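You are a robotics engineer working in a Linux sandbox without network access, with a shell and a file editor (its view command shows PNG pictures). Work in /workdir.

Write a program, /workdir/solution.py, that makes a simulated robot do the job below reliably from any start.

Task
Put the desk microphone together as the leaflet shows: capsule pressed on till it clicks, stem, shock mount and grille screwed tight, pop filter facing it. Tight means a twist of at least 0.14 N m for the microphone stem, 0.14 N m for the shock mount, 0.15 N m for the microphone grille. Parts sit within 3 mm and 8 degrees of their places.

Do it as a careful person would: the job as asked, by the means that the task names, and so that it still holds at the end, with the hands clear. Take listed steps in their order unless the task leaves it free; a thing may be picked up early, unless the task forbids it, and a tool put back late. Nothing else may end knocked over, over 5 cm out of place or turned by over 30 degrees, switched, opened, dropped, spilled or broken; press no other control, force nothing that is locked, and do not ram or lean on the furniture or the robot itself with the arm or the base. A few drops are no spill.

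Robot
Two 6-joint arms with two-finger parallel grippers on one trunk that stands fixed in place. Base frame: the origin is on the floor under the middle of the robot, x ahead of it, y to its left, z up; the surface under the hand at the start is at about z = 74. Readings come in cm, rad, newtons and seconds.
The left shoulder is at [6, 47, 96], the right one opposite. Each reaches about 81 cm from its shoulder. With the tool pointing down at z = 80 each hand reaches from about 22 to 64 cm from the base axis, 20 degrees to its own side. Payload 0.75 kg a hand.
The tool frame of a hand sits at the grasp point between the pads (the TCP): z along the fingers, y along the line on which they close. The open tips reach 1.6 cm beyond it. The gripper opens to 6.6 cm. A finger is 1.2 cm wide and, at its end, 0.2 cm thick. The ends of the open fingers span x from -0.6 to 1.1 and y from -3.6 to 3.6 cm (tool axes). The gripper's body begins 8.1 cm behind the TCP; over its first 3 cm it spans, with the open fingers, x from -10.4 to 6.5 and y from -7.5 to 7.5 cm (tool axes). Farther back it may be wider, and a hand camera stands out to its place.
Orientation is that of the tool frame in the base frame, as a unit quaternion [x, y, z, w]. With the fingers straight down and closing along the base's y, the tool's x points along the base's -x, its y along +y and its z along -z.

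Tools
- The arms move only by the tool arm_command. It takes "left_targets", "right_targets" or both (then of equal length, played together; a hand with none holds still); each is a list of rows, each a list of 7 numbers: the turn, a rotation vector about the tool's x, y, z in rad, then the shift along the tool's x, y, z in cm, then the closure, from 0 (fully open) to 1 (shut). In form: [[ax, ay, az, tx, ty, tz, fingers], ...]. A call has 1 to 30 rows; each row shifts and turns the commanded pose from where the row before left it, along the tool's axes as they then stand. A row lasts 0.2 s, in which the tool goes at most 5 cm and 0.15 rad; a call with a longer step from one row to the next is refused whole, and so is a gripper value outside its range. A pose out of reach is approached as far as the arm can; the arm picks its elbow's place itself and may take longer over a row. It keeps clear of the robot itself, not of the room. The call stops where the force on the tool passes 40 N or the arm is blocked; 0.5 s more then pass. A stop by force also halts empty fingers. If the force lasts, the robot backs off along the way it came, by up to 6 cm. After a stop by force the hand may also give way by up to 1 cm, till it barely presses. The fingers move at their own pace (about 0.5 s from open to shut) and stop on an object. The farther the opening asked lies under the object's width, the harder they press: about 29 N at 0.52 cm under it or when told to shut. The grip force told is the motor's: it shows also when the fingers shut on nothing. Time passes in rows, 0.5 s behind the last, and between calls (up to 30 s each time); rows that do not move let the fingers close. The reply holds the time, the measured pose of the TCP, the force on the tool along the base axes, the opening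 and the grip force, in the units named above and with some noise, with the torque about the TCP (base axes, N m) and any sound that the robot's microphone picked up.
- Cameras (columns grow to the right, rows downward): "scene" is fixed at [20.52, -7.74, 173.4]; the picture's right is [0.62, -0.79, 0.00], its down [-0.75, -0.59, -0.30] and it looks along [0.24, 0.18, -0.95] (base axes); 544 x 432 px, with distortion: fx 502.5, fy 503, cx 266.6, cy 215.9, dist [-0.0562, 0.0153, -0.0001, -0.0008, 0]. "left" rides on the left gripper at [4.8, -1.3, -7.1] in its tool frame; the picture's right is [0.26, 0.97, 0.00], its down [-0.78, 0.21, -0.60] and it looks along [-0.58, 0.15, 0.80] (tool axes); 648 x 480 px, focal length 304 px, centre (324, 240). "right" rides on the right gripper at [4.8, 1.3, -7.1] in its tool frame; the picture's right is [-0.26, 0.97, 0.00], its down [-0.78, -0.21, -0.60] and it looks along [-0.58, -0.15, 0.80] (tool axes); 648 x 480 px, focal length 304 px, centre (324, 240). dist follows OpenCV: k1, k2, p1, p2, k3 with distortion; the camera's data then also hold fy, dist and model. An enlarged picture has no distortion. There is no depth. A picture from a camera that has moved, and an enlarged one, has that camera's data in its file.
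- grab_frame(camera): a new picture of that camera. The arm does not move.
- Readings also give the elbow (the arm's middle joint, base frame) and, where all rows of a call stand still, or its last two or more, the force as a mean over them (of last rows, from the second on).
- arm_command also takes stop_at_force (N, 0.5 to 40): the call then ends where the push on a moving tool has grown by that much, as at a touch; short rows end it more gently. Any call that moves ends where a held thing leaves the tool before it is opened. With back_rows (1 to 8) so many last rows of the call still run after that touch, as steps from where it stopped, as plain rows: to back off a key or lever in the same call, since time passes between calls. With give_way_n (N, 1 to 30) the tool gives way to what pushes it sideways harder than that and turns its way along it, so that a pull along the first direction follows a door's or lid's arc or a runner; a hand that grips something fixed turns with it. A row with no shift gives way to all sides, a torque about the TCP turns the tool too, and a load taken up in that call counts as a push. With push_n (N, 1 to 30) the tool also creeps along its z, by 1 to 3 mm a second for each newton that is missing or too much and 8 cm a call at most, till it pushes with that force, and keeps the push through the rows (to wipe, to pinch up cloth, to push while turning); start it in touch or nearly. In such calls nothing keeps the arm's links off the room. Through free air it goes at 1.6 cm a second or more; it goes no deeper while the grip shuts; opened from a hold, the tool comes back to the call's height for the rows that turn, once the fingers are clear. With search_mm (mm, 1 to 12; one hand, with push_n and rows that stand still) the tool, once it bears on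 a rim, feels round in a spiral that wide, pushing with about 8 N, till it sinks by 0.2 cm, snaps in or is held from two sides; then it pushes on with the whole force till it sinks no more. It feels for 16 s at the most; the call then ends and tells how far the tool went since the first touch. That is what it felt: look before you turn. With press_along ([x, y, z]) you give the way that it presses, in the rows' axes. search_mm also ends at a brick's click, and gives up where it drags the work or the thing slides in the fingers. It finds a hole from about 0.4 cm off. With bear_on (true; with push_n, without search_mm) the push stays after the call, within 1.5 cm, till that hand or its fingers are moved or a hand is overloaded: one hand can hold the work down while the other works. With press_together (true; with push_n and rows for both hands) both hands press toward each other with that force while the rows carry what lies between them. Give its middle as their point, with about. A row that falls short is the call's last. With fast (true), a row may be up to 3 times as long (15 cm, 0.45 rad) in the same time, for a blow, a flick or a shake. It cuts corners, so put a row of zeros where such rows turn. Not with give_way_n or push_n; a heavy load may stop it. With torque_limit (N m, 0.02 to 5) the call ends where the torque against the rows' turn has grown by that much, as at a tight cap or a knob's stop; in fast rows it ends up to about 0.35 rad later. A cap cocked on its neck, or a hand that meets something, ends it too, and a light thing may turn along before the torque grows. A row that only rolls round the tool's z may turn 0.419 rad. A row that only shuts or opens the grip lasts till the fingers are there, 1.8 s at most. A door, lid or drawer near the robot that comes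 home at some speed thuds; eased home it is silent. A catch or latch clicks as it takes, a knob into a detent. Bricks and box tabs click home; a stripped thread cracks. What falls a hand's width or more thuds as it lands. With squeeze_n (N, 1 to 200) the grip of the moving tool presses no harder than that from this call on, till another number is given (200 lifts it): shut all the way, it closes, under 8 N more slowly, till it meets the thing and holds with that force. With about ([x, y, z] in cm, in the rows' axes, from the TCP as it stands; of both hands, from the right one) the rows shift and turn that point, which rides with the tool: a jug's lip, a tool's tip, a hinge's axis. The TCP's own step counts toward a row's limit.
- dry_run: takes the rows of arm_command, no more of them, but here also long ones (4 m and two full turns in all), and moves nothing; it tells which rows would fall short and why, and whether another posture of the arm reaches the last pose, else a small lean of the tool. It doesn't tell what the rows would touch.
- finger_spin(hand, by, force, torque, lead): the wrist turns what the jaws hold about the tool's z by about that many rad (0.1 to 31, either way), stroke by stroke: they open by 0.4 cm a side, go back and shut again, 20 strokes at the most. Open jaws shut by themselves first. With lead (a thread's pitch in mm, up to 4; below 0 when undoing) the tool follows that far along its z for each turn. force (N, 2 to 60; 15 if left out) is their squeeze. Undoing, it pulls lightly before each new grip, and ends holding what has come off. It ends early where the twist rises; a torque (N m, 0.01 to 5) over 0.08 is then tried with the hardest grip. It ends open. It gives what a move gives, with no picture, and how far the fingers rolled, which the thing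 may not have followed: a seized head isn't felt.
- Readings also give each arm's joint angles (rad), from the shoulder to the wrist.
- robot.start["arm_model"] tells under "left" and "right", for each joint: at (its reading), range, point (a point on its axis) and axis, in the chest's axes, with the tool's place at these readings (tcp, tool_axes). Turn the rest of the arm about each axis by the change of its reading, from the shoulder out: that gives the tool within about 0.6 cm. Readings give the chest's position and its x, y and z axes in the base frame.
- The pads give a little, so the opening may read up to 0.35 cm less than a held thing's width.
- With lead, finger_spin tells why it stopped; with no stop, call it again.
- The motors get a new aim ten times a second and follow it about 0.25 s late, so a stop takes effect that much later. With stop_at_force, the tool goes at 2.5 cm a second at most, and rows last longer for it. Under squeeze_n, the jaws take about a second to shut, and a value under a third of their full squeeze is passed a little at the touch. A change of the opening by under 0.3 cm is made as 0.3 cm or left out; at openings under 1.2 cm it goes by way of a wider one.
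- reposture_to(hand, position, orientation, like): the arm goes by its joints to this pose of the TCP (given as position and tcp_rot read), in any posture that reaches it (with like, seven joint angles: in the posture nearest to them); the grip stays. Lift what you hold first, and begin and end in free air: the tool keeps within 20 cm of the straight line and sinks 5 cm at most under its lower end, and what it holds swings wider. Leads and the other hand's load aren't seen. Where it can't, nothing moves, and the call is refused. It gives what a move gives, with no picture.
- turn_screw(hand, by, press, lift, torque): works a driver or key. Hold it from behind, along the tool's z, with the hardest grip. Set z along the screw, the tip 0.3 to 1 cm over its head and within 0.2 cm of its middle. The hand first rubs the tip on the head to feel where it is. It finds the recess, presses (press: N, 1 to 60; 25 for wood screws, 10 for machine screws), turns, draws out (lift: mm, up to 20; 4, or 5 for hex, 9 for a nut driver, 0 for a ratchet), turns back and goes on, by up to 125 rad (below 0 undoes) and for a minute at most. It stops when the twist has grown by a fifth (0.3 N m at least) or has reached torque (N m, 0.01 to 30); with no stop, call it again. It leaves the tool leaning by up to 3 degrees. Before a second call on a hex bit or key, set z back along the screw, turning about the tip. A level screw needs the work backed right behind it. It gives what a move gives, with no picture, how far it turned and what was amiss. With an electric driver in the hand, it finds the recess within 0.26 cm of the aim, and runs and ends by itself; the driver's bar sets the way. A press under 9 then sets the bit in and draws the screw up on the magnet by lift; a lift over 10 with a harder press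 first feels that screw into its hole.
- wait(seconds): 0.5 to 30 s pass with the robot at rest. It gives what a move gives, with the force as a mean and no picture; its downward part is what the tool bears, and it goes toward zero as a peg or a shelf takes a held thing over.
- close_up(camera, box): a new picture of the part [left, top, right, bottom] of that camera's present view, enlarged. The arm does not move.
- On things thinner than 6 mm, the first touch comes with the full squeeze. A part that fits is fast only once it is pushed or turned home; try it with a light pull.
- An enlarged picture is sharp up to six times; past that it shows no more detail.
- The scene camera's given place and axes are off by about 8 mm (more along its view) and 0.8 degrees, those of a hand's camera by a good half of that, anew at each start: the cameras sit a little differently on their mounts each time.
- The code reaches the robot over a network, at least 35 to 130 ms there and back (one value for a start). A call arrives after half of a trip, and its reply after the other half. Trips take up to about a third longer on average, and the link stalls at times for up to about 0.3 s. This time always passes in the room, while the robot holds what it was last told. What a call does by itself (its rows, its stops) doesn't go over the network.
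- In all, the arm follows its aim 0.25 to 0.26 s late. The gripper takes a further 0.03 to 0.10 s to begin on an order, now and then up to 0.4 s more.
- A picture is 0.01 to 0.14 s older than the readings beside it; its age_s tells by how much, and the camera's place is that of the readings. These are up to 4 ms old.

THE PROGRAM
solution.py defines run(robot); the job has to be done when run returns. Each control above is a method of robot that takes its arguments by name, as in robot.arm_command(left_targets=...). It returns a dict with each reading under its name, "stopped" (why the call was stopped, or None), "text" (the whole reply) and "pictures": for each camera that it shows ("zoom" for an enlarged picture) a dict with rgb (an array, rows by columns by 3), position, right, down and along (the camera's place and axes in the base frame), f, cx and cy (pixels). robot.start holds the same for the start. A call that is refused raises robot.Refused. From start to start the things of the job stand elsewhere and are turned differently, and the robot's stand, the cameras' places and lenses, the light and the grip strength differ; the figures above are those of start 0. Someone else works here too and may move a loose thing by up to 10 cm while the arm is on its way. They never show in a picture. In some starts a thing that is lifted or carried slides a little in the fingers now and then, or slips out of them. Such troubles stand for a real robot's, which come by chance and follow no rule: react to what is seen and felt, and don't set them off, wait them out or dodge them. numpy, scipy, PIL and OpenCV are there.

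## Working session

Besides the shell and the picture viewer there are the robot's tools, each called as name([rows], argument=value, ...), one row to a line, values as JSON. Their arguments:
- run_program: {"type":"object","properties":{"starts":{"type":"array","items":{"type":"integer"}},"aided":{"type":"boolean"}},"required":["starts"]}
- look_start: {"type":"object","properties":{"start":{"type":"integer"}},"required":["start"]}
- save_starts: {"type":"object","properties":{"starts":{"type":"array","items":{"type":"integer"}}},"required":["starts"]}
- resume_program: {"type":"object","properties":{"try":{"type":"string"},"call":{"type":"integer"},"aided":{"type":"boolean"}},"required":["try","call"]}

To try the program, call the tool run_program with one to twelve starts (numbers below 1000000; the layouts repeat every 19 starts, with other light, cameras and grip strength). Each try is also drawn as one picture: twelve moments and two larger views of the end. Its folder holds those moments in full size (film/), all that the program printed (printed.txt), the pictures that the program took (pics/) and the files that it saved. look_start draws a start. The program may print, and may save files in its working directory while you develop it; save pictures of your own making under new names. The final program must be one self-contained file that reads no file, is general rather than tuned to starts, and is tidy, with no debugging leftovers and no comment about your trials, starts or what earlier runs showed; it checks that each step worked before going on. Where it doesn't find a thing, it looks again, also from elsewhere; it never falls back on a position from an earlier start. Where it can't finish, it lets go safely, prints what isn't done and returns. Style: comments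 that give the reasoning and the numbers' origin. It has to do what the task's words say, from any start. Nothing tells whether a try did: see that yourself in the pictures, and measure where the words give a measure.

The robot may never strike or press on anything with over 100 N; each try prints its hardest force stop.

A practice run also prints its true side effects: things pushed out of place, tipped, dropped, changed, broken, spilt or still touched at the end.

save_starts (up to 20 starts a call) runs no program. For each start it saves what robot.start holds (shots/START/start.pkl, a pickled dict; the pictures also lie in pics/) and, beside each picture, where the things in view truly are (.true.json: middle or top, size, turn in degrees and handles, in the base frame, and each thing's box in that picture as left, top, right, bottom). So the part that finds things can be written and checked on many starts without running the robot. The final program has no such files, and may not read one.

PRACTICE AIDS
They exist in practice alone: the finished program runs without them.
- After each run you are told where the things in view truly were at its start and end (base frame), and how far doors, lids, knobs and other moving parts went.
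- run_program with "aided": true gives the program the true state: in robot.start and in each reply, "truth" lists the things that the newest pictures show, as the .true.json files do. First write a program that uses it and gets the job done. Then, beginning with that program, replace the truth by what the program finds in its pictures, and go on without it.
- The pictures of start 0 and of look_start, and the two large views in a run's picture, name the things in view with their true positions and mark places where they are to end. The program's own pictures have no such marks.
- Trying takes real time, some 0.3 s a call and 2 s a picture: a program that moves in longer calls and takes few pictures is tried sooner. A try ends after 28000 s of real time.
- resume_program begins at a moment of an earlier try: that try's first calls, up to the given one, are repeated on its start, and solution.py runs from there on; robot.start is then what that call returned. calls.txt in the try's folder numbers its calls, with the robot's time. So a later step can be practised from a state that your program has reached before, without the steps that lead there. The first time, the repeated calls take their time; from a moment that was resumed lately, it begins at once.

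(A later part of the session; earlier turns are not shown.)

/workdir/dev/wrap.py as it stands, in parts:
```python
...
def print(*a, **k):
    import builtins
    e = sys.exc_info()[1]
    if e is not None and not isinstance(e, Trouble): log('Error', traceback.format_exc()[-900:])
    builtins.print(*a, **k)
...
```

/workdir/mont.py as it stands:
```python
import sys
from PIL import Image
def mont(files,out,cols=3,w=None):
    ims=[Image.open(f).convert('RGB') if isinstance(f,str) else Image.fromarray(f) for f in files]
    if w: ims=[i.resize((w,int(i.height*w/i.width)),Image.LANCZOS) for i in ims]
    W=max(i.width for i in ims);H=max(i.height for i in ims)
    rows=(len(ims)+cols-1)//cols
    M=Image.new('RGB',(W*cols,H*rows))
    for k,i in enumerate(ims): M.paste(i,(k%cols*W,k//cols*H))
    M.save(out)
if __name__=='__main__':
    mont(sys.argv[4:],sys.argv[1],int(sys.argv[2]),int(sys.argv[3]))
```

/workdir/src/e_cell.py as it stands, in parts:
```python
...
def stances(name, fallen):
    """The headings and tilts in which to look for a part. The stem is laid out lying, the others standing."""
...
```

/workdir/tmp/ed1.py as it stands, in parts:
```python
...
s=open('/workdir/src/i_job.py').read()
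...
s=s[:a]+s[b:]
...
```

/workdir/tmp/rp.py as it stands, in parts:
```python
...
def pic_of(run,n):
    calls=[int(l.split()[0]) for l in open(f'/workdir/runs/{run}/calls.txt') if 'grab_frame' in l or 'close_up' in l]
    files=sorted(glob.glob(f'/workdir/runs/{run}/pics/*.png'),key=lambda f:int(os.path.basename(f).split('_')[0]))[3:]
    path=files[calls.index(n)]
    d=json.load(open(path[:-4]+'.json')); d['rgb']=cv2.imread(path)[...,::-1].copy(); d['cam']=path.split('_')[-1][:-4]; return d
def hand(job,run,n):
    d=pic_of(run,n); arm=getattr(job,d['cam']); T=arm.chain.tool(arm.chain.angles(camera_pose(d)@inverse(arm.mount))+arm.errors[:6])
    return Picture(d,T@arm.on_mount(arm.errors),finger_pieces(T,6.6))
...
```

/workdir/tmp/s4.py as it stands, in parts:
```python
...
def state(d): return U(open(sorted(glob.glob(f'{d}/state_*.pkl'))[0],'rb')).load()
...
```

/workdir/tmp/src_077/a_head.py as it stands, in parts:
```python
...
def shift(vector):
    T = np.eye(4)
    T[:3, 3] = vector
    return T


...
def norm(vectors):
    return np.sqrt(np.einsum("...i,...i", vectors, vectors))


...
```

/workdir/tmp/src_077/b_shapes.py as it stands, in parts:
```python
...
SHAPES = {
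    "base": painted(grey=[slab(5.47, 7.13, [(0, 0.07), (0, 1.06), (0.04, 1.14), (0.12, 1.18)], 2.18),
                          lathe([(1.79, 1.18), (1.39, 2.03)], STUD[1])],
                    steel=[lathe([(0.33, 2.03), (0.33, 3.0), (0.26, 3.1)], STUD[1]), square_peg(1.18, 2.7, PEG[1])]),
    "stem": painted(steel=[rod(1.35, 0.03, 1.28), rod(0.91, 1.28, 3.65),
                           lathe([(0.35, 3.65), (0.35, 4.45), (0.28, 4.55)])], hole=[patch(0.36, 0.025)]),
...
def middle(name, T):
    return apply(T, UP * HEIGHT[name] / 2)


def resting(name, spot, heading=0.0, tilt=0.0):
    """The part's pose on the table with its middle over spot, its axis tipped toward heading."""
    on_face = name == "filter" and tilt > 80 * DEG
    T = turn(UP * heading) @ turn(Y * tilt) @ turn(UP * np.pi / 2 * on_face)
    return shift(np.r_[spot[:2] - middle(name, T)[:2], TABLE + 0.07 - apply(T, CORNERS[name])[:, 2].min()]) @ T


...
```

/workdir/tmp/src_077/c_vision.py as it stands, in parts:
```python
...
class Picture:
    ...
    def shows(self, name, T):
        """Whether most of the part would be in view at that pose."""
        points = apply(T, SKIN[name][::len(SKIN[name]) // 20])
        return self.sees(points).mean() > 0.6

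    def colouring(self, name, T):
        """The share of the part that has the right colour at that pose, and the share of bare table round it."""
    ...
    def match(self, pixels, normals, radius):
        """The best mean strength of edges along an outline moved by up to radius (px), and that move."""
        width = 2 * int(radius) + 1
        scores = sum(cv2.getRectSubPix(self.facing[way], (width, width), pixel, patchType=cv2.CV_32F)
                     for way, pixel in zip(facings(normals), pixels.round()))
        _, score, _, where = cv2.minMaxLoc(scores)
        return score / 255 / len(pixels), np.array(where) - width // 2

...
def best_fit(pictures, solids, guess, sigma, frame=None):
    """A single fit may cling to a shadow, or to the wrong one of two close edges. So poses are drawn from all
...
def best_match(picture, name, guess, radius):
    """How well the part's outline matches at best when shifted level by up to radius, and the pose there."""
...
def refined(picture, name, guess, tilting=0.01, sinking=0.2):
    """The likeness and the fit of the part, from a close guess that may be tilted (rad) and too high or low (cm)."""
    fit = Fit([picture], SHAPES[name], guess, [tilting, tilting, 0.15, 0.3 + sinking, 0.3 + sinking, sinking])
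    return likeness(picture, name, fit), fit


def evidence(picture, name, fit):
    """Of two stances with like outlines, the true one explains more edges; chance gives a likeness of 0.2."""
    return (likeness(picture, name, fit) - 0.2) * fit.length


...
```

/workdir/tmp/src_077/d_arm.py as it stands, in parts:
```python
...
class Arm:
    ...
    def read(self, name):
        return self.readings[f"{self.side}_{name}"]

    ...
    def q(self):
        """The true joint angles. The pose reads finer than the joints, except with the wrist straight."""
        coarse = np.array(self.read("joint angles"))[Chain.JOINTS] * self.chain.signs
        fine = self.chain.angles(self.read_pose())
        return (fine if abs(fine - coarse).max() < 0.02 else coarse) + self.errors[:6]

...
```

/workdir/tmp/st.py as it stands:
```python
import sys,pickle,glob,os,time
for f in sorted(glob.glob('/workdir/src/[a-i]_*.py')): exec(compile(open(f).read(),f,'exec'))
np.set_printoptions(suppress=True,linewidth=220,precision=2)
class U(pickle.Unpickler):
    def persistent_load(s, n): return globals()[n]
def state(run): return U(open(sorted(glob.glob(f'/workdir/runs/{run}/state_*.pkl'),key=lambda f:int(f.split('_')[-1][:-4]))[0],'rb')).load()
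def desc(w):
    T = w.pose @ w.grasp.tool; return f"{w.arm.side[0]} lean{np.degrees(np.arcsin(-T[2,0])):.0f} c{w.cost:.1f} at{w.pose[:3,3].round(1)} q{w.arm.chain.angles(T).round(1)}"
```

```bash
cd /workdir; grep -a "stance \(grille\|capsule\|foam\|mount\|body\|stem\)" runs/*/log.txt | sed 's/runs\///; s/\/log.txt://; s/  */ /g' | grep -v REFUTED | cut -c1-120; grep -n "def stances" -A14 src/*.py; grep -n "^LYING" -A6 src/*.py
```

```text
064_start12 675 986 stance capsule 0 [ 0.13 0.32 -0.01] ([52.5, 4.5, 74.9], 126.0, 0)
064_start131426 1864 stance foam 0 [ 0.63 -0.41 -0.1 ] ([45.0, -33.3, 76.8], 59.0, 0)
064_start14 228 405 stance capsule 180 [ 0.06 -0.09 0.09] ([61.2, -4.8, 74.9], -174.0, 0)
064_start14 262 463 stance capsule 0 [ 0.17 -0.01 0.02] ([61.2, -4.8, 74.9], -174.0, 0)
064_start14 296 524 stance capsule 90 [ 0.08 -0.14 0.19] ([61.2, -4.8, 74.9], -174.0, 0)
064_start14 330 584 stance capsule 90 [-0.02 -0.06 0.21] ([61.2, -4.8, 74.9], -174.0, 0)
064_start14 364 644 stance capsule 90 [ 0.11 -0.11 0.22] ([61.2, -4.8, 74.9], -174.0, 0)
064_start14 924 1458 stance capsule 90 [0.2 0.13 0.22] ([61.2, -4.8, 74.9], -174.0, 0)
064_start141021 1669 stance capsule 0 [ 0.18 -0. 0.01] ([61.2, -4.8, 74.9], -174.0, 0)
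064_start141057 1733 stance capsule 180 [-0.1 -0.27 0.14] ([61.2, -4.8, 74.9], -174.0, 0)
064_start141093 1794 stance capsule 0 [ 0.18 -0.01 -0.02] ([61.2, -4.8, 74.9], -174.0, 0)
064_start141129 1862 stance capsule 90 [ 0.02 -0.08 0.29] ([61.2, -4.8, 74.9], -174.0, 0)
064_start141165 1926 stance capsule 90 [ 0.08 -0.1 0.2 ] ([61.2, -4.8, 74.9], -174.0, 0)
064_start141201 1988 stance capsule 0 [ 0.19 -0. -0.01] ([61.2, -4.8, 74.9], -174.0, 0)
064_start152611 4352 stance foam 90 [-0.28 -0.19 0.17] ([29.1, -16.6, 76.7], 145.0, 90)
064_start16 170 348 stance stem 100 [-0.14 0.24 0.11] ([59.8, 13.2, 75.1], -68.0, 97)
065_start15 402 660 stance mount 0 [-0.15 -0.34 -0.1 ] ([40.1, 20.3, 76.2], 107.0, 0)
065_start17 490 766 stance mount 180 [ 0.44 0.07 -0.1 ] ([36.1, -0.2, 76.2], -16.0, 180)
065_start17 575 921 stance mount 0 [ 0.47 0.18 -0.12] ([34.6, 9.4, 76.2], -45.0, 0)
065_start3 785 1256 stance body 0 [-0.06 -0.02 0. ] ([55.3, 12.3, 78.6], 57.0, 0)
065_start3 889 1408 stance capsule 0 [-0.07 -0.13 -0.02] ([31.4, 1.1, 74.9], -100.0, 0)
066_start19 280 466 stance body 90 [ 0.8 0.68 -0.11] ([45.1, 6.2, 76.1], 134.0, 90)
066_start19 354 609 stance body 90 [ 0.77 0.58 -0.12] ([46.2, 5.1, 76.1], 134.0, 90)
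066_start19 361 632 stance capsule 180 [0.88 0.83 0.1 ] ([18.9, 9.4, 74.9], -151.0, 0)
066_start25 223 390 stance stem 0 [0.14 0.61 0.02] ([37.6, -13.4, 76.3], 125.0, 0)
066_start25 284 490 stance capsule 0 [-0.26 0.71 0.03] ([39.9, 6.9, 74.9], -17.0, 0)
066_start25 342 582 stance mount 0 [-0.11 0.98 -0.1 ] ([50.2, 9.9, 76.2], -42.0, 0)
066_start25 401 677 stance foam 0 [ 0.13 0.89 -0.04] ([46.6, -8.1, 76.8], 177.0, 0)
066_start25 461 772 stance grille 0 [0.27 1.29 0.04] ([29.9, 19.6, 76.2], -63.0, 180)
066_start26 239 454 stance stem 0 [ 0.64 -0.37 0.02] ([33.7, 2.7, 76.3], 15.0, 0)
066_start26 359 634 stance grille 0 [-28.48 23.62 0.09] ([60.8, -26.3, 76.1], 92.0, 90)
066_start26 420 724 stance capsule 90 [ 0.2 -0.63 0.19] ([47.5, -20.8, 74.9], 99.0, 0)
066_start26 456 783 stance grille 90 [ 0.23 -0.9 0.04] ([60.8, -26.3, 76.1], 92.0, 90)
066_start26 559 919 stance grille 90 [ 2.63 -0.88 -1.23] ([57.4, -27.0, 77.4], 164.0, 180)
066_start26 605 988 stance grille 180 [ 1.7 0.3 -1.11] ([57.2, -28.6, 77.4], -174.0, 180)
066_start26 809 1351 stance mount 54 [ 0.83 -0.83 0.17] ([43.8, -0.9, 76.4], 63.0, 56)
066_start30 323 516 stance body 0 [-0.06 -0.07 0.06] ([46.4, -1.0, 78.6], 9.0, 0)
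066_start30 383 596 stance mount 180 [-0.3 -0.1 -0.06] ([52.0, -6.4, 76.2], -66.0, 180)
066_start30 454 693 stance mount 0 [-0.12 0.13 -0.02] ([38.0, -9.2, 76.2], -108.0, 0)
066_start31 241 392 stance body 0 [ 17.51 -39.17 2.51] ([45.3, 13.1, 76.1], 75.0, 90)
066_start31 395 848 stance body 90 [-0.12 0.32 -0.11] ([45.3, 13.1, 76.1], 75.0, 90)
067_start271115 2120 stance capsule 180 [0.52 0.17 0.02] ([40.9, -17.3, 75.0], 104.0, 90)
067_start271628 3282 stance capsule 90 [0.6 0.43 0.12] ([49.4, -31.7, 75.0], 130.0, 90)
067_start271891 3913 stance capsule 90 [0.6 0.4 0.12] ([49.4, -31.7, 75.0], 130.0, 90)
069_start38 280 432 stance mount 1 [ 0.54 0.43 -0.22] ([33.0, 7.4, 76.2], -57.0, 0)
069_start38 417 628 stance mount 1 [0.74 0.5 0.06] ([49.4, -29.2, 76.2], -55.0, 0)
069_start38 459 706 stance mount 0 [ 0.82 0.45 -0.04] ([49.4, -29.2, 76.2], -55.0, 0)
069_start38 501 788 stance mount 1 [0.71 0.45 0.03] ([49.4, -29.2, 76.2], -55.0, 0)
069_start38 543 867 stance mount 2 [ 0.96 0.53 -0.23] ([49.4, -29.2, 76.2], -55.0, 0)
069_start38 585 948 stance mount 1 [0.71 0.45 0.07] ([49.4, -29.2, 76.2], -55.0, 0)
069_start38 655 1082 stance stem 1 [ 0.72 0.49 -0.13] ([37.5, 5.2, 76.3], -102.0, 0)
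069_start38 729 1236 stance body 1 [ 0.74 0.49 -0. ] ([38.4, 0.1, 79.9], 84.0, 0)
069_start38 801 1365 stance foam 4 [ 0.87 0.49 -0.19] ([40.8, -19.4, 76.8], 5.0, 0)
069_start38 872 1496 stance grille 90 [ 0.52 0.46 -0.12] ([42.9, 18.1, 76.1], -84.0, 90)
069_start38 943 1629 stance capsule 2 [ 0.65 0.46 -0.28] ([48.4, 22.2, 74.9], 168.0, 0)
069_start39 156 303 stance foam 4 [ 0.08 -0.01 -0.13] ([41.4, -15.4, 76.8], -94.0, 0)
069_start39 203 393 stance mount 1 [-0.26 0.53 0.09] ([75.1, 17.6, 76.2], -73.0, 0)
069_start39 268 499 stance capsule 1 [-0.01 0.12 -0.21] ([53.7, -4.7, 74.9], -62.0, 0)
069_start39 476 797 stance stem 1 [-0.14 -0.09 -0.1 ] ([29.1, 9.9, 76.3], 44.0, 0)
069_start39 625 1020 stance grille 89 [-0.26 0.17 -0.08] ([45.6, 16.1, 76.1], -14.0, 90)
069_start39 698 1161 stance body 90 [-0.34 0.45 -0.01] ([68.6, 15.2, 76.1], 49.0, 90)
069_start39 704 1179 stance capsule 1 [-0.12 0.16 -0.06] ([53.4, 5.6, 74.9], 132.0, 0)
069_start391048 1725 stance foam 0 [ 0.04 0.01 -0.08] ([43.6, -21.0, 76.8], -80.0, 0)
069_start40 316 529 stance body 3 [-0.04 -0.27 -0. ] ([33.2, -0.4, 78.6], 69.0, 0)
069_start40 356 603 stance stem 1 [-0.19 -0.14 -0.08] ([59.0, -38.9, 76.3], -48.0, 0)
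069_start40 563 930 stance mount 179 [-0.18 0.11 -0.05] ([54.1, 10.2, 76.2], -95.0, 180)
069_start40 635 1065 stance mount 1 [-0.08 0.02 -0.02] ([53.8, 5.1, 76.2], -35.0, 0)
069_start40 644 1099 stance body 0 [0.02 0.04 0.02] ([29.1, 4.1, 78.6], 79.0, 0)
069_start40 722 1300 stance body 0 [ 0.01 0.06 -0.01] ([29.1, 4.1, 78.6], 79.0, 0)
069_start40 756 1378 stance body 0 [-0.01 0.07 -0.01] ([29.1, 4.1, 78.6], 79.0, 0)
069_start40 956 1747 stance foam 0 [-0.07 -0.08 -0.04] ([42.7, -16.2, 76.8], -66.0, 0)
069_start401035 1937 stance grille 91 [0.29 0.62 0.19] ([21.2, 28.4, 76.1], -28.0, 90)
069_start401068 2060 stance body 0 [ 0.06 -0.01 -0.01] ([28.9, 4.1, 78.6], 82.0, 0)
069_start401133 2174 stance capsule 1 [-0.09 0.01 -0.18] ([43.2, 4.2, 74.9], 119.0, 0)
069_start41 118 256 stance foam 4 [-0.14 -0.01 -0.19] ([41.3, -13.9, 76.8], -94.0, 0)
069_start41 430 678 stance stem 1 [-0.18 -0.15 -0.22] ([29.3, -1.8, 76.3], -62.0, 0)
069_start41 438 703 stance grille 179 [-0.23 -0.24 -0.25] ([55.0, -44.3, 76.2], 50.0, 180)
069_start41 537 846 stance capsule 0 [-0.17 0.06 -0.19] ([37.0, -10.1, 74.9], -129.0, 0)
069_start41 601 974 stance body 91 [-0.22 0.06 -0.04] ([36.7, -2.8, 76.1], 73.0, 90)
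069_start41 607 994 stance stem 99 [ 18.91 -24.01 -1.19] ([29.3, -1.8, 76.3], -62.0, 0)
069_start41 668 1105 stance foam 0 [-0.17 0.01 -0.35] ([39.0, -31.1, 76.8], -123.0, 0)
069_start41 689 1190 stance stem 2 [-0.2 -0.07 -0.14] ([29.3, -1.8, 76.3], -62.0, 0)
069_start41 754 1303 stance mount 179 [-0.15 -0.09 -0.22] ([40.7, -11.9, 76.2], -166.0, 180)
069_start41 761 1332 stance body 89 [-0.21 -0.08 -0.24] ([37.8, 0.8, 76.1], 73.0, 90)
069_start41 917 1594 stance mount 53 [-0.26 -0.14 0.03] ([27.1, -34.5, 76.4], -169.0, 54)
069_start41 937 1676 stance stem 1 [-0.19 -0.09 -0.16] ([29.3, -1.8, 76.3], -62.0, 0)
069_start411030 1888 stance stem 1 [-0.21 -0.07 -0.09] ([29.3, -1.8, 76.3], -62.0, 0)
069_start411232 2308 stance stem 1 [-0.19 -0.07 -0.16] ([29.3, -1.8, 76.3], -62.0, 0)
069_start411299 2438 stance stem 101 None None
069_start411343 2556 stance stem 1 [-0.09 -0.16 -0.25] ([29.4, -1.7, 76.3], -61.0, 0)
070_start43 444 707 stance stem 1 [ 0.24 -0.28 -0.29] ([44.2, -17.2, 76.3], 103.0, 0)
070_start46 920 1400 stance foam 1 [ 0.61 -0.34 -0.11] ([30.4, 7.9, 76.8], 164.0, 0)
070_start48 257 479 stance stem 1 [ 0.24 -0.12 -0.17] ([57.7, 25.0, 76.3], -1.0, 0)
071_start50 621 1038 stance body 91 [ 0.22 0.27 -0.15] ([48.5, -1.9, 76.1], 129.0, 90)
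071_start50 846 1383 stance capsule 89 [-0.03 0.14 -0.05] ([42.0, 5.9, 75.0], 80.0, 90)
071_start51 438 775 stance stem 1 [ 0.89 -0.13 -0.09] ([28.3, 12.9, 76.3], 64.0, 0)
071_start51 689 1150 stance mount 0 [ 0.77 -0.3 -0.01] ([36.2, -2.8, 76.2], 5.0, 0)
071_start511283 1970 stance foam 0 [ 0.59 -0.4 -0.03] ([45.5, -33.0, 76.8], 63.0, 0)
071_start52 801 1134 stance mount 1 [ 0.16 0.01 -0.17] ([38.1, 9.6, 76.2], -63.0, 0)
071_start521053 1553 stance body 90 [ 0.16 0.13 -0.15] ([28.2, 17.0, 76.1], 111.0, 90)
071_start521302 1905 stance capsule 89 [ 0.14 0.24 -0.09] ([33.6, 4.9, 75.0], -1.0, 90)
071_start521681 2334 stance capsule 178 None None
071_start53 509 798 stance mount 179 [-0.15 -0.33 -0.21] ([32.2, 7.2, 76.2], 140.0, 180)
071_start53 612 1023 stance mount 0 [-0.1 -0.13 -0.11] ([34.2, 13.3, 76.2], 170.0, 0)
071_start531256 2007 stance grille 90 [0.04 0.11 0.05] ([19.5, -1.2, 76.1], 106.0, 90)
071_start531304 2116 stance grille 90 [ 0.2 -0.27 0.08] ([19.5, -1.2, 76.1], 106.0, 90)
071_start531352 2235 stance grille 90 [ 0.34 -0.05 0.07] ([19.5, -1.2, 76.1], 106.0, 90)
071_start531504 2487 stance grille 179 [-0.2 -0.21 0.08] ([25.6, -1.3, 76.2], 161.0, 180)
071_start531599 2637 stance grille 88 [-0.16 -0.18 -0.11] ([38.4, 6.9, 76.1], -43.0, 90)
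071_start531689 2791 stance grille 90 [-0.12 -0.34 -0.18] ([38.6, 7.4, 76.1], -101.0, 90)
071_start531788 2977 stance grille 178 [-0.14 -0.33 -0.2 ] ([34.6, 8.0, 76.2], -39.0, 180)
071_start531848 3091 stance grille 179 [-0.19 -0.26 -0.1 ] ([34.6, 8.0, 76.2], -39.0, 180)
071_start531942 3300 stance grille 179 [-0.2 -0.23 -0.06] ([35.6, 4.5, 76.2], 169.0, 180)
071_start532039 3448 stance grille 88 [-0.11 -0.19 -0.12] ([38.5, 6.9, 76.1], -43.0, 90)
071_start532137 3650 stance grille 2 [-0.14 -0.23 -0.12] ([42.4, 10.4, 76.2], -82.0, 0)
071_start532258 3846 stance grille 179 [-0.19 -0.3 -0.05] ([37.3, -2.0, 76.2], -166.0, 180)
071_start532442 4157 stance grille 90 [-0.21 -0.3 -0.25] ([32.4, 0.5, 76.1], -44.0, 90)
075_start55 760 1146 stance grille 90 [ 0.48 0.1 -0.22] ([40.4, -36.5, 76.1], -82.0, 90)
075_start56 811 1268 stance grille 178 [ 0.6 0.09 -0.17] ([32.3, 0.2, 76.2], 147.0, 180)
075_start56 944 1512 stance grille 99 [ 12.97 -12.76 0.77] ([29.2, 5.7, 76.2], -27.0, 180)
075_start561031 1708 stance grille 88 [ 14.18 -15.04 1.06] ([29.2, 5.7, 76.2], -27.0, 180)
075_start561193 2064 stance grille 90 [ 14.71 -15.41 1.14] ([29.2, 5.7, 76.2], -27.0, 180)
075_start561258 2194 stance grille 88 [ 12.63 -13.77 0.48] ([29.2, 5.7, 76.2], -27.0, 180)
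075_start561314 2310 stance grille 0 [ 15.44 -11.61 1.18] ([29.2, 5.7, 76.2], -27.0, 180)
075_start561376 2444 stance grille 90 [ 11.98 -13.26 1.11] ([29.2, 5.7, 76.2], -27.0, 180)
075_start561443 2589 stance grille 92 [ 14.22 -10.42 2.05] ([29.2, 5.7, 76.2], -27.0, 180)
075_start561499 2720 stance grille 90 [ 12.15 -12.93 1.13] ([29.2, 5.7, 76.2], -27.0, 180)
075_start561555 2833 stance grille 89 [ 14.04 -15.96 0.79] ([29.2, 5.7, 76.2], -27.0, 180)
075_start561595 2895 stance grille 88 [ 14.19 -16.08 0.71] ([29.2, 5.7, 76.2], -27.0, 180)
075_start561635 2959 stance grille 86 [ 13.92 -16.69 0.84] ([29.2, 5.7, 76.2], -27.0, 180)
075_start561675 3021 stance grille 87 [ 13.96 -16.7 0.72] ([29.2, 5.7, 76.2], -27.0, 180)
075_start561715 3084 stance grille 94 [ 13.94 -16.88 0.84] ([29.2, 5.7, 76.2], -27.0, 180)
075_start561802 3276 stance grille 88 [ 14.12 -15.74 0.67] ([29.2, 5.7, 76.2], -27.0, 180)
075_start561842 3339 stance grille 86 [ 14.15 -16.19 0.42] ([29.2, 5.7, 76.2], -27.0, 180)
075_start561882 3403 stance grille 85 [ 14.12 -16.28 0.37] ([29.2, 5.7, 76.2], -27.0, 180)
075_start561922 3466 stance grille 84 [ 14.17 -16.36 0.35] ([29.2, 5.7, 76.2], -27.0, 180)
075_start57 190 355 stance foam 0 [ 0.82 0.44 -0.04] ([33.6, -3.2, 76.8], -11.0, 0)
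075_start57 862 1291 stance capsule 2 [ 0.7 0.6 -0.3] ([48.2, 22.2, 74.9], 168.0, 0)
075_start58 142 313 stance foam 0 [ 0.08 -0.19 -0.16] ([31.8, -13.4, 76.8], -97.0, 0)
075_start58 849 1281 stance grille 179 [-0.25 0.03 -0.07] ([34.7, 9.6, 76.2], -14.0, 180)
075_start581060 1558 stance grille 3 [-0.16 -0.01 -0.22] ([38.3, 9.7, 76.2], 119.0, 0)
075_start581237 1798 stance grille 2 [-0.21 -0. -0.21] ([38.3, 10.3, 76.2], 107.0, 0)
075_start581408 2033 stance grille 3 [-0.21 0.1 -0.16] ([38.3, 10.2, 76.2], 105.0, 0)
075_start581587 2274 stance grille 2 [-0.19 0.09 -0.13] ([39.3, 11.4, 76.2], 86.0, 0)
075_start581851 2636 stance grille 180 [-0.19 0.05 -0.05] ([37.1, 8.5, 76.2], -73.0, 180)
075_start582163 3072 stance grille 90 [-0.48 0.27 -0.09] ([46.5, 29.4, 76.1], 11.0, 90)
075_start582212 3154 stance grille 90 [-0.45 0.31 -0.13] ([46.1, 29.3, 76.1], 11.0, 90)
075_start582308 3324 stance grille 1 [-0.42 0.21 -0.12] ([44.4, 32.7, 76.2], 100.0, 0)
075_start59 718 1094 stance body 2 [-0.02 -0.04 -0.13] ([50.4, -34.7, 78.6], 23.0, 0)
075_start60 131 310 stance foam 1 [-0.19 0.07 0.05] ([28.5, -24.2, 76.8], -101.0, 0)
075_start60 340 648 stance stem 1 [-0.09 -0.02 -0.39] ([53.3, -35.0, 76.3], -92.0, 0)
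076_start61 238 386 stance stem 1 [ 0.18 0.08 -0.25] ([38.1, -29.7, 76.3], 120.0, 0)
076_start61 315 510 stance stem 1 [ 0.24 -0.03 -0.24] ([38.1, -29.6, 76.3], 120.0, 0)
076_start62 747 1110 stance body 91 [ 0.48 -0.33 -0.16] ([46.3, 19.7, 76.1], 153.0, 90)
076_start62 974 1430 stance grille 88 [ 0.37 -0.35 -0.13] ([62.2, -23.8, 76.1], 119.0, 89)
076_start621263 1853 stance foam 2 [ 0.45 -0.26 -0.33] ([30.7, -17.6, 76.8], -76.0, 0)
076_start63 746 1140 stance grille 83 [-0.61 0.77 -0.07] ([42.6, 19.5, 76.2], 179.0, 0)
076_start63 787 1190 stance grille 2 [-0.33 0.9 -0.27] ([49.0, 24.9, 76.2], 174.0, 0)
076_start64 269 513 stance stem 97 [ 1.05 -0.48 -0.26] ([33.4, 12.3, 75.1], -1.0, 97)
076_start64 312 578 stance stem 98 [ 1.05 -0.22 -0.16] ([28.9, 3.2, 75.1], 45.0, 97)
076_start64 385 714 stance stem 2 [ 1.05 -0.17 -0.24] ([27.7, 3.2, 76.3], -83.0, 0)
076_start65 645 997 stance body 0 [ 0.5 -0.22 0.04] ([65.9, -10.6, 78.6], 140.0, 0)
076_start66 681 1018 stance capsule 1 [ 0.43 0.18 -0.07] ([57.3, 10.5, 74.9], 41.0, 0)
077_start67 168 379 stance grille 2 None None
077_start67 175 406 stance capsule 1 None None
077_start68 327 558 stance stem 2 None None
077_start70 829 1304 stance grille 176 None None
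077_start701149 1763 stance grille 179 None None
077_start71 720 1109 stance body 91 None None
077_start71 726 1130 stance foam 3 None None
src/e_cell.py:12:def stances(name, fallen):
src/e_cell.py-13-    """The headings and tilts in which to look for a part. The stem is laid out lying, the others standing."""
src/e_cell.py-14-    standing = [(heading, 0) for heading in np.arange(0, 360, 360 if name in ROUND else 8) * DEG]
src/e_cell.py-15-    if name not in ORDER or not (fallen or name == "stem"):
src/e_cell.py-16-        return standing
src/e_cell.py-17-    lying = list(itertools.product(np.arange(0, 360, 12) * DEG, LYING[name]))
src/e_cell.py-18-    return standing + lying + [(0, np.pi)] * (name in CUPS)
src/e_cell.py-19-
src/e_cell.py-20-
src/e_cell.py-21-class Cell:
src/e_cell.py-22-    """What is known of the work place, how it is found out, and how a hand gets about in it."""
src/e_cell.py-23-
src/e_cell.py-24-    def __init__(self, robot):
src/e_cell.py-25-        self.robot = robot
src/e_cell.py-26-        self.left, self.right = self.arms = Arm(robot, "left"), Arm(robot, "right")
src/e_cell.py:7:LYING = dict.fromkeys(ORDER, [90 * DEG]) | {"stem": [100 * DEG], "mount": [90 * DEG, 54 * DEG],
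src/e_cell.py-8-                                            "filter": [93 * DEG, 58 * DEG]}
src/e_cell.py-9-CELLS = grid(np.arange(20, 84), np.arange(-46, 47)) + UP * TABLE
src/e_cell.py-10-
src/e_cell.py-11-
src/e_cell.py-12-def stances(name, fallen):
src/e_cell.py-13-    """The headings and tilts in which to look for a part. The stem is laid out lying, the others standing."""
```

```bash
cd /workdir; export OMP_NUM_THREADS=1 OPENBLAS_NUM_THREADS=1; cat > tmp/ex.py <<'E'
exec(open('/workdir/tmp/rp.py').read())
import re
def cases(names):
    for log in sorted(glob.glob('/workdir/runs/0[67]*/log.txt')):
        run=log.split('/')[-2]
        if run<'066' or not glob.glob(f'/workdir/runs/{run}/state_*.pkl') or not os.path.isdir(f'/workdir/runs/{run}/pics'): continue
        for l in open(log,errors='ignore').read().split('\n'):
            m=re.match(r'\s*(\d+)\s+\d+\s+examine (\w+) \[(.*)\]',l)
            if m: c0=int(m[1]); g=np.array(m[3].split(),float)
            m=re.match(r'\s*(\d+)\s+\d+\s+stance (\w+) (\S+) .*\(\[(.*)\], (\S+), (\S+)\)',l)
            if m and m[2] in names:
                t=np.array(m[4].split(','),float)
                if norm((t-g)[:2])<2.2: yield run,c0,int(m[1]),m[2],g,float(m[6]),m[3]
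    if 'grille' in names:
        yield '077_start70',823,829,'grille',np.array([34.81,16.69,76.32]),0,'176'
        yield '077_start70',1141,1149,'grille',np.array([20.17,-4.98,76.28]),180,'179'
def pictures_of(run,c0,c1):
    job=state(run); job.doubt=.01,.17
    calls=[int(l.split()[0]) for l in open(f'/workdir/runs/{run}/calls.txt') if 'grab_frame' in l]
    return job,[hand(job,run,n) for n in calls if c0<n<=c1 and pic_of(run,n)['cam']!='scene']
if __name__=='__main__' and len(sys.argv)>2:
    out=[]
    for k,(run,c0,c1,name,g,tilt,was) in enumerate(cases(sys.argv[2].split(','))):
        if k%2!=int(sys.argv[1]): continue
        try: job,pics=pictures_of(run,c0,c1)
        except Exception as e: print(run,c1,'skip',e); continue
        pics=[p for p in pics if p.shows(name,resting(name,g))]
        if not pics: continue
        def promise(T): return sum(evidence(p,name,refined(p,name,best_match(p,name,T,1.5)[1],0.05)[1]) for p in pics)
        st=stances(name,True); lying=sorted((resting(name,g,*s) for s in st if 0<s[1]<3),key=promise)[-2:]
        res={}
        for cl,Ts in (('up',[resting(name,g)]),('down',[resting(name,g,0,np.pi)]),('lie',lying)):
            fs=[best_fit(pics,SHAPES[name],T,[0.1,0.1,0.15,0.5,0.5,0.4],shift(middle(name,T))) for T in Ts]
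            f=max(fs,key=lambda f:sum(evidence(p,name,f) for p in pics)); res[cl]=f
        print(run,c1,name,'true',tilt,'was',was,len(pics),*[f"| {cl} e{sum(evidence(p,name,f) for p in pics):.0f} q{f.quality:.2f} l{f.length:.0f} c{np.mean([p.colouring(name,f.pose)[0] for p in pics]):.2f}" for cl,f in res.items()],flush=True)
        out.append((run,c0,c1,name,g,tilt,{cl:f.pose for cl,f in res.items()}))
    pickle.dump(out,open(f'/workdir/tmp/ex_{sys.argv[2]}_{sys.argv[1]}.pkl','wb'))
E
(python3 tmp/ex.py 0 grille > tmp/ex0.txt 2>&1 & python3 tmp/ex.py 1 grille > tmp/ex1.txt 2>&1; wait); sort -k5,5n tmp/ex0.txt tmp/ex1.txt
```

```text
                                         ~~~~~~~~~^^^^^^^^^^^^^^^^^^^^^^^^^^^^^^^
                                         ~~~~~~~~~^^^^^^^^^^^^^^^^^^^^^^^^^^^^^^^
               ^
               ^
    for k,(run,c0,c1,name,g,tilt,was) in enumerate(cases(sys.argv[2].split(','))):
    for k,(run,c0,c1,name,g,tilt,was) in enumerate(cases(sys.argv[2].split(','))):
    if norm((t-g)[:2])<2.2: yield run,c0,int(m[1]),m[2],g,float(m[6]),m[3]
    if norm((t-g)[:2])<2.2: yield run,c0,int(m[1]),m[2],g,float(m[6]),m[3]
  File "/workdir/tmp/ex.py", line 13, in cases
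  File "/workdir/tmp/ex.py", line 13, in cases
  File "/workdir/tmp/ex.py", line 23, in <module>
  File "/workdir/tmp/ex.py", line 23, in <module>
Traceback (most recent call last):
Traceback (most recent call last):
UnboundLocalError: cannot access local variable 'g' where it is not associated with a value
UnboundLocalError: cannot access local variable 'g' where it is not associated with a value
```

```bash
cd /workdir; export OMP_NUM_THREADS=1 OPENBLAS_NUM_THREADS=1; sed -i "s/^        for l in open(log,errors='ignore')/        g=np.zeros(3)\n&/" tmp/ex.py; grep -a -m3 "examine" runs/069_start38/log.txt runs/071_start53/log.txt; (python3 tmp/ex.py 0 grille > tmp/ex0.txt 2>&1 & python3 tmp/ex.py 1 grille > tmp/ex1.txt 2>&1; wait); sort -k5,5n tmp/ex0.txt tmp/ex1.txt
```

```text
runs/069_start38/log.txt: 274   418    examine mount [33.66  8.07 76.21]
runs/069_start38/log.txt: 339   512    examine filter [ 34.37 -20.58  74.94]
runs/069_start38/log.txt: 411   618    examine mount [ 50.1  -28.87  76.26]
runs/071_start53/log.txt: 503   780    examine mount [32.24  7.13 76.26]
runs/071_start53/log.txt: 589   937    examine mount [31.64 10.02 76.93]
runs/071_start53/log.txt: 605   999    examine mount [34.39 13.23 76.26]
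071_start53 2137 grille true 0.0 was 2 3 | up e91 q0.77 l57 c0.95 | down e90 q0.49 l104 c1.00 | lie e56 q0.41 l103 c0.93
075_start58 1060 grille true 0.0 was 3 3 | up e69 q0.68 l55 c0.91 | down e71 q0.44 l101 c0.98 | lie e54 q0.43 l96 c0.91
075_start58 1237 grille true 0.0 was 2 3 | up e82 q0.78 l54 c0.91 | down e75 q0.45 l104 c0.98 | lie e55 q0.41 l101 c0.92
075_start58 1408 grille true 0.0 was 3 3 | up e77 q0.74 l54 c0.91 | down e68 q0.43 l105 c0.98 | lie e57 q0.42 l101 c0.92
075_start58 1587 grille true 0.0 was 2 3 | up e71 q0.70 l55 c0.89 | down e70 q0.44 l102 c0.98 | lie e58 q0.45 l97 c0.89
075_start58 2308 grille true 0.0 was 1 3 | up e70 q0.69 l58 c0.87 | down e68 q0.47 l104 c0.90 | lie e60 q0.50 l94 c0.82
076_start63 746 grille true 0.0 was 83 3 | up e81 q0.69 l56 c0.99 | down e70 q0.44 l99 c1.00 | lie e73 q0.46 l95 c0.99
076_start63 787 grille true 0.0 was 2 3 | up e75 q0.67 l57 c0.97 | down e56 q0.40 l103 c0.96 | lie e76 q0.47 l97 c0.99
077_start70 829 grille true 0 was 176 3 | up e62 q0.62 l55 c0.94 | down e73 q0.43 l105 c1.00 | lie e62 q0.45 l97 c0.92
076_start62 974 grille true 89.0 was 88 3 | up e14 q0.41 l56 c0.74 | down e8 q0.34 l102 c0.73 | lie e32 q0.57 l58 c0.74
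069_start38 872 grille true 90.0 was 90 3 | up e38 q0.50 l56 c0.85 | down e49 q0.46 l101 c0.79 | lie e138 q0.70 l93 c0.99
069_start39 625 grille true 90.0 was 89 3 | up e36 q0.50 l55 c0.84 | down e42 q0.42 l100 c0.81 | lie e104 q0.74 l70 c0.95
069_start40 1035 grille true 90.0 was 91 3 | up e29 q0.56 l58 c0.66 | down e29 q0.46 l107 c0.65 | lie e91 q0.55 l110 c0.87
071_start53 1599 grille true 90.0 was 88 3 | up e35 q0.46 l57 c0.88 | down e47 q0.40 l103 c0.87 | lie e101 q0.72 l69 c0.96
071_start53 1689 grille true 90.0 was 90 3 | up e39 q0.47 l56 c0.92 | down e53 q0.41 l105 c0.90 | lie e91 q0.74 l58 c0.98
071_start53 2039 grille true 90.0 was 88 3 | up e36 q0.46 l57 c0.88 | down e41 q0.38 l106 c0.86 | lie e100 q0.71 l68 c0.96
071_start53 2442 grille true 90.0 was 90 3 | up e34 q0.51 l54 c0.81 | down e36 q0.46 l102 c0.69 | lie e185 q0.81 l102 c0.99
075_start55 760 grille true 90.0 was 90 3 | up e31 q0.49 l56 c0.79 | down e39 q0.47 l101 c0.69 | lie e186 q0.81 l102 c1.00
075_start58 2163 grille true 90.0 was 90 3 | up e31 q0.50 l56 c0.79 | down e33 q0.42 l101 c0.75 | lie e124 q0.74 l87 c0.91
075_start58 2212 grille true 90.0 was 90 3 | up e39 q0.54 l55 c0.81 | down e34 q0.43 l105 c0.72 | lie e133 q0.80 l82 c0.93
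069_start41 438 grille true 180.0 was 179 3 | up e52 q0.63 l55 c0.81 | down e183 q0.80 l102 c1.00 | lie e35 q0.49 l57 c0.82
071_start53 1504 grille true 180.0 was 179 3 | up e45 q0.59 l55 c0.81 | down e142 q0.66 l104 c0.99 | lie e31 q0.42 l101 c0.72
071_start53 1788 grille true 180.0 was 178 3 | up e72 q0.77 l58 c0.80 | down e183 q0.79 l105 c0.99 | lie e46 q0.56 l60 c0.82
071_start53 1848 grille true 180.0 was 179 3 | up e47 q0.61 l55 c0.79 | down e143 q0.69 l103 c0.96 | lie e29 q0.45 l58 c0.81
071_start53 1942 grille true 180.0 was 179 3 | up e54 q0.65 l58 c0.79 | down e152 q0.71 l105 c0.97 | lie e37 q0.47 l76 c0.78
071_start53 2258 grille true 180.0 was 179 3 | up e56 q0.74 l56 c0.73 | down e133 q0.71 l102 c0.89 | lie e35 q0.48 l98 c0.67
075_start56 811 grille true 180.0 was 178 3 | up e55 q0.67 l54 c0.81 | down e138 q0.67 l100 c0.99 | lie e28 q0.41 l96 c0.73
075_start58 1851 grille true 180.0 was 180 3 | up e47 q0.66 l55 c0.73 | down e142 q0.72 l104 c0.91 | lie e30 q0.49 l59 c0.76
075_start58 849 grille true 180.0 was 179 3 | up e41 q0.65 l55 c0.69 | down e120 q0.69 l103 c0.85 | lie e30 q0.51 l58 c0.73
077_start70 1149 grille true 180 was 179 3 | up e37 q0.68 l56 c0.65 | down e86 q0.65 l106 c0.76 | lie e26 q0.57 l57 c0.64
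```

```bash
cd /workdir; export OMP_NUM_THREADS=1 OPENBLAS_NUM_THREADS=1; N=capsule,foam,mount,body,stem; (timeout 560 python3 tmp/ex.py 0 $N > tmp/ey0.txt 2>&1 & timeout 560 python3 tmp/ex.py 1 $N > tmp/ey1.txt 2>&1; wait); cat > tmp/ez.py <<'E'
import re,numpy as np,collections
rows=[]
for f in ('ex0','ex1','ey0','ey1'):
    for l in open(f'/workdir/tmp/{f}.txt'):
        w=l.split()
        if len(w)<8 or w[3]!='true': continue
        t=float(w[4]); n=int(w[7]); cl='up' if t<20 else 'down' if t>160 else 'lie'
        d={m[0]:(float(m[1])/n/max(1,float(m[3]))+.2,float(m[3])) for m in re.findall(r'\| (\w+) e(\S+) q(\S+) l(\S+)',l)}
        if w[2] in('body','stem'): d.pop('down')
        rows.append((w[2],cl,d,w[0],w[1]))
for c in (.2,.3,.35,.4,.45):
    print('chance',c)
    M=collections.defaultdict(list)
    for name,cl,d,run,call in rows:
        e={k:(a-c)*b for k,(a,b) in d.items()}; o=max((k for k in e if k!=cl),key=e.get)
        M[name,cl].append((e[cl]-e[o])/max(d[cl][1],d[o][1]))
    print('  ',*[f"{n}-{cl}({len(v)}):{min(v):.2f}" for (n,cl),v in sorted(M.items())])
E
python3 tmp/ez.py; tail -2 tmp/ey0.txt
```

```text
chance 0.2
   body-lie(6):0.32 body-up(8):0.35 capsule-lie(2):0.10 capsule-up(7):0.11 foam-up(12):0.05 grille-down(10):0.15 grille-lie(11):0.10 grille-up(9):-0.03 mount-down(3):0.16 mount-lie(1):0.13 mount-up(11):0.12 stem-lie(2):0.23 stem-up(16):0.25
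chance 0.3
   body-lie(6):0.34 body-up(8):0.33 capsule-lie(2):0.09 capsule-up(7):0.09 foam-up(12):0.09 grille-down(10):0.11 grille-lie(11):0.10 grille-up(9):0.01 mount-down(3):0.17 mount-lie(1):0.15 mount-up(11):0.12 stem-lie(2):0.24 stem-up(16):0.24
chance 0.35
   body-lie(6):0.34 body-up(8):0.31 capsule-lie(2):0.09 capsule-up(7):0.08 foam-up(12):0.11 grille-down(10):0.08 grille-lie(11):0.10 grille-up(9):0.04 mount-down(3):0.17 mount-lie(1):0.15 mount-up(11):0.11 stem-lie(2):0.24 stem-up(16):0.23
chance 0.4
   body-lie(6):0.35 body-up(8):0.30 capsule-lie(2):0.08 capsule-up(7):0.08 foam-up(12):0.14 grille-down(10):0.06 grille-lie(11):0.09 grille-up(9):0.06 mount-down(3):0.17 mount-lie(1):0.16 mount-up(11):0.11 stem-lie(2):0.24 stem-up(16):0.22
chance 0.45
   body-lie(6):0.36 body-up(8):0.29 capsule-lie(2):0.08 capsule-up(7):0.07 foam-up(12):0.16 grille-down(10):0.04 grille-lie(11):0.07 grille-up(9):0.08 mount-down(3):0.18 mount-lie(1):0.17 mount-up(11):0.11 stem-lie(2):0.24 stem-up(16):0.21
076_start64 312 stem true 97.0 was 98 3 | up e22 q0.36 l71 c0.85 | down e9 q0.31 l55 c0.84 | lie e83 q0.71 l64 c0.89
076_start65 645 body true 0.0 was 0 3 | up e214 q0.67 l185 c0.90 | down e46 q0.51 l132 c0.64 | lie e20 q0.28 l142 c0.87
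```

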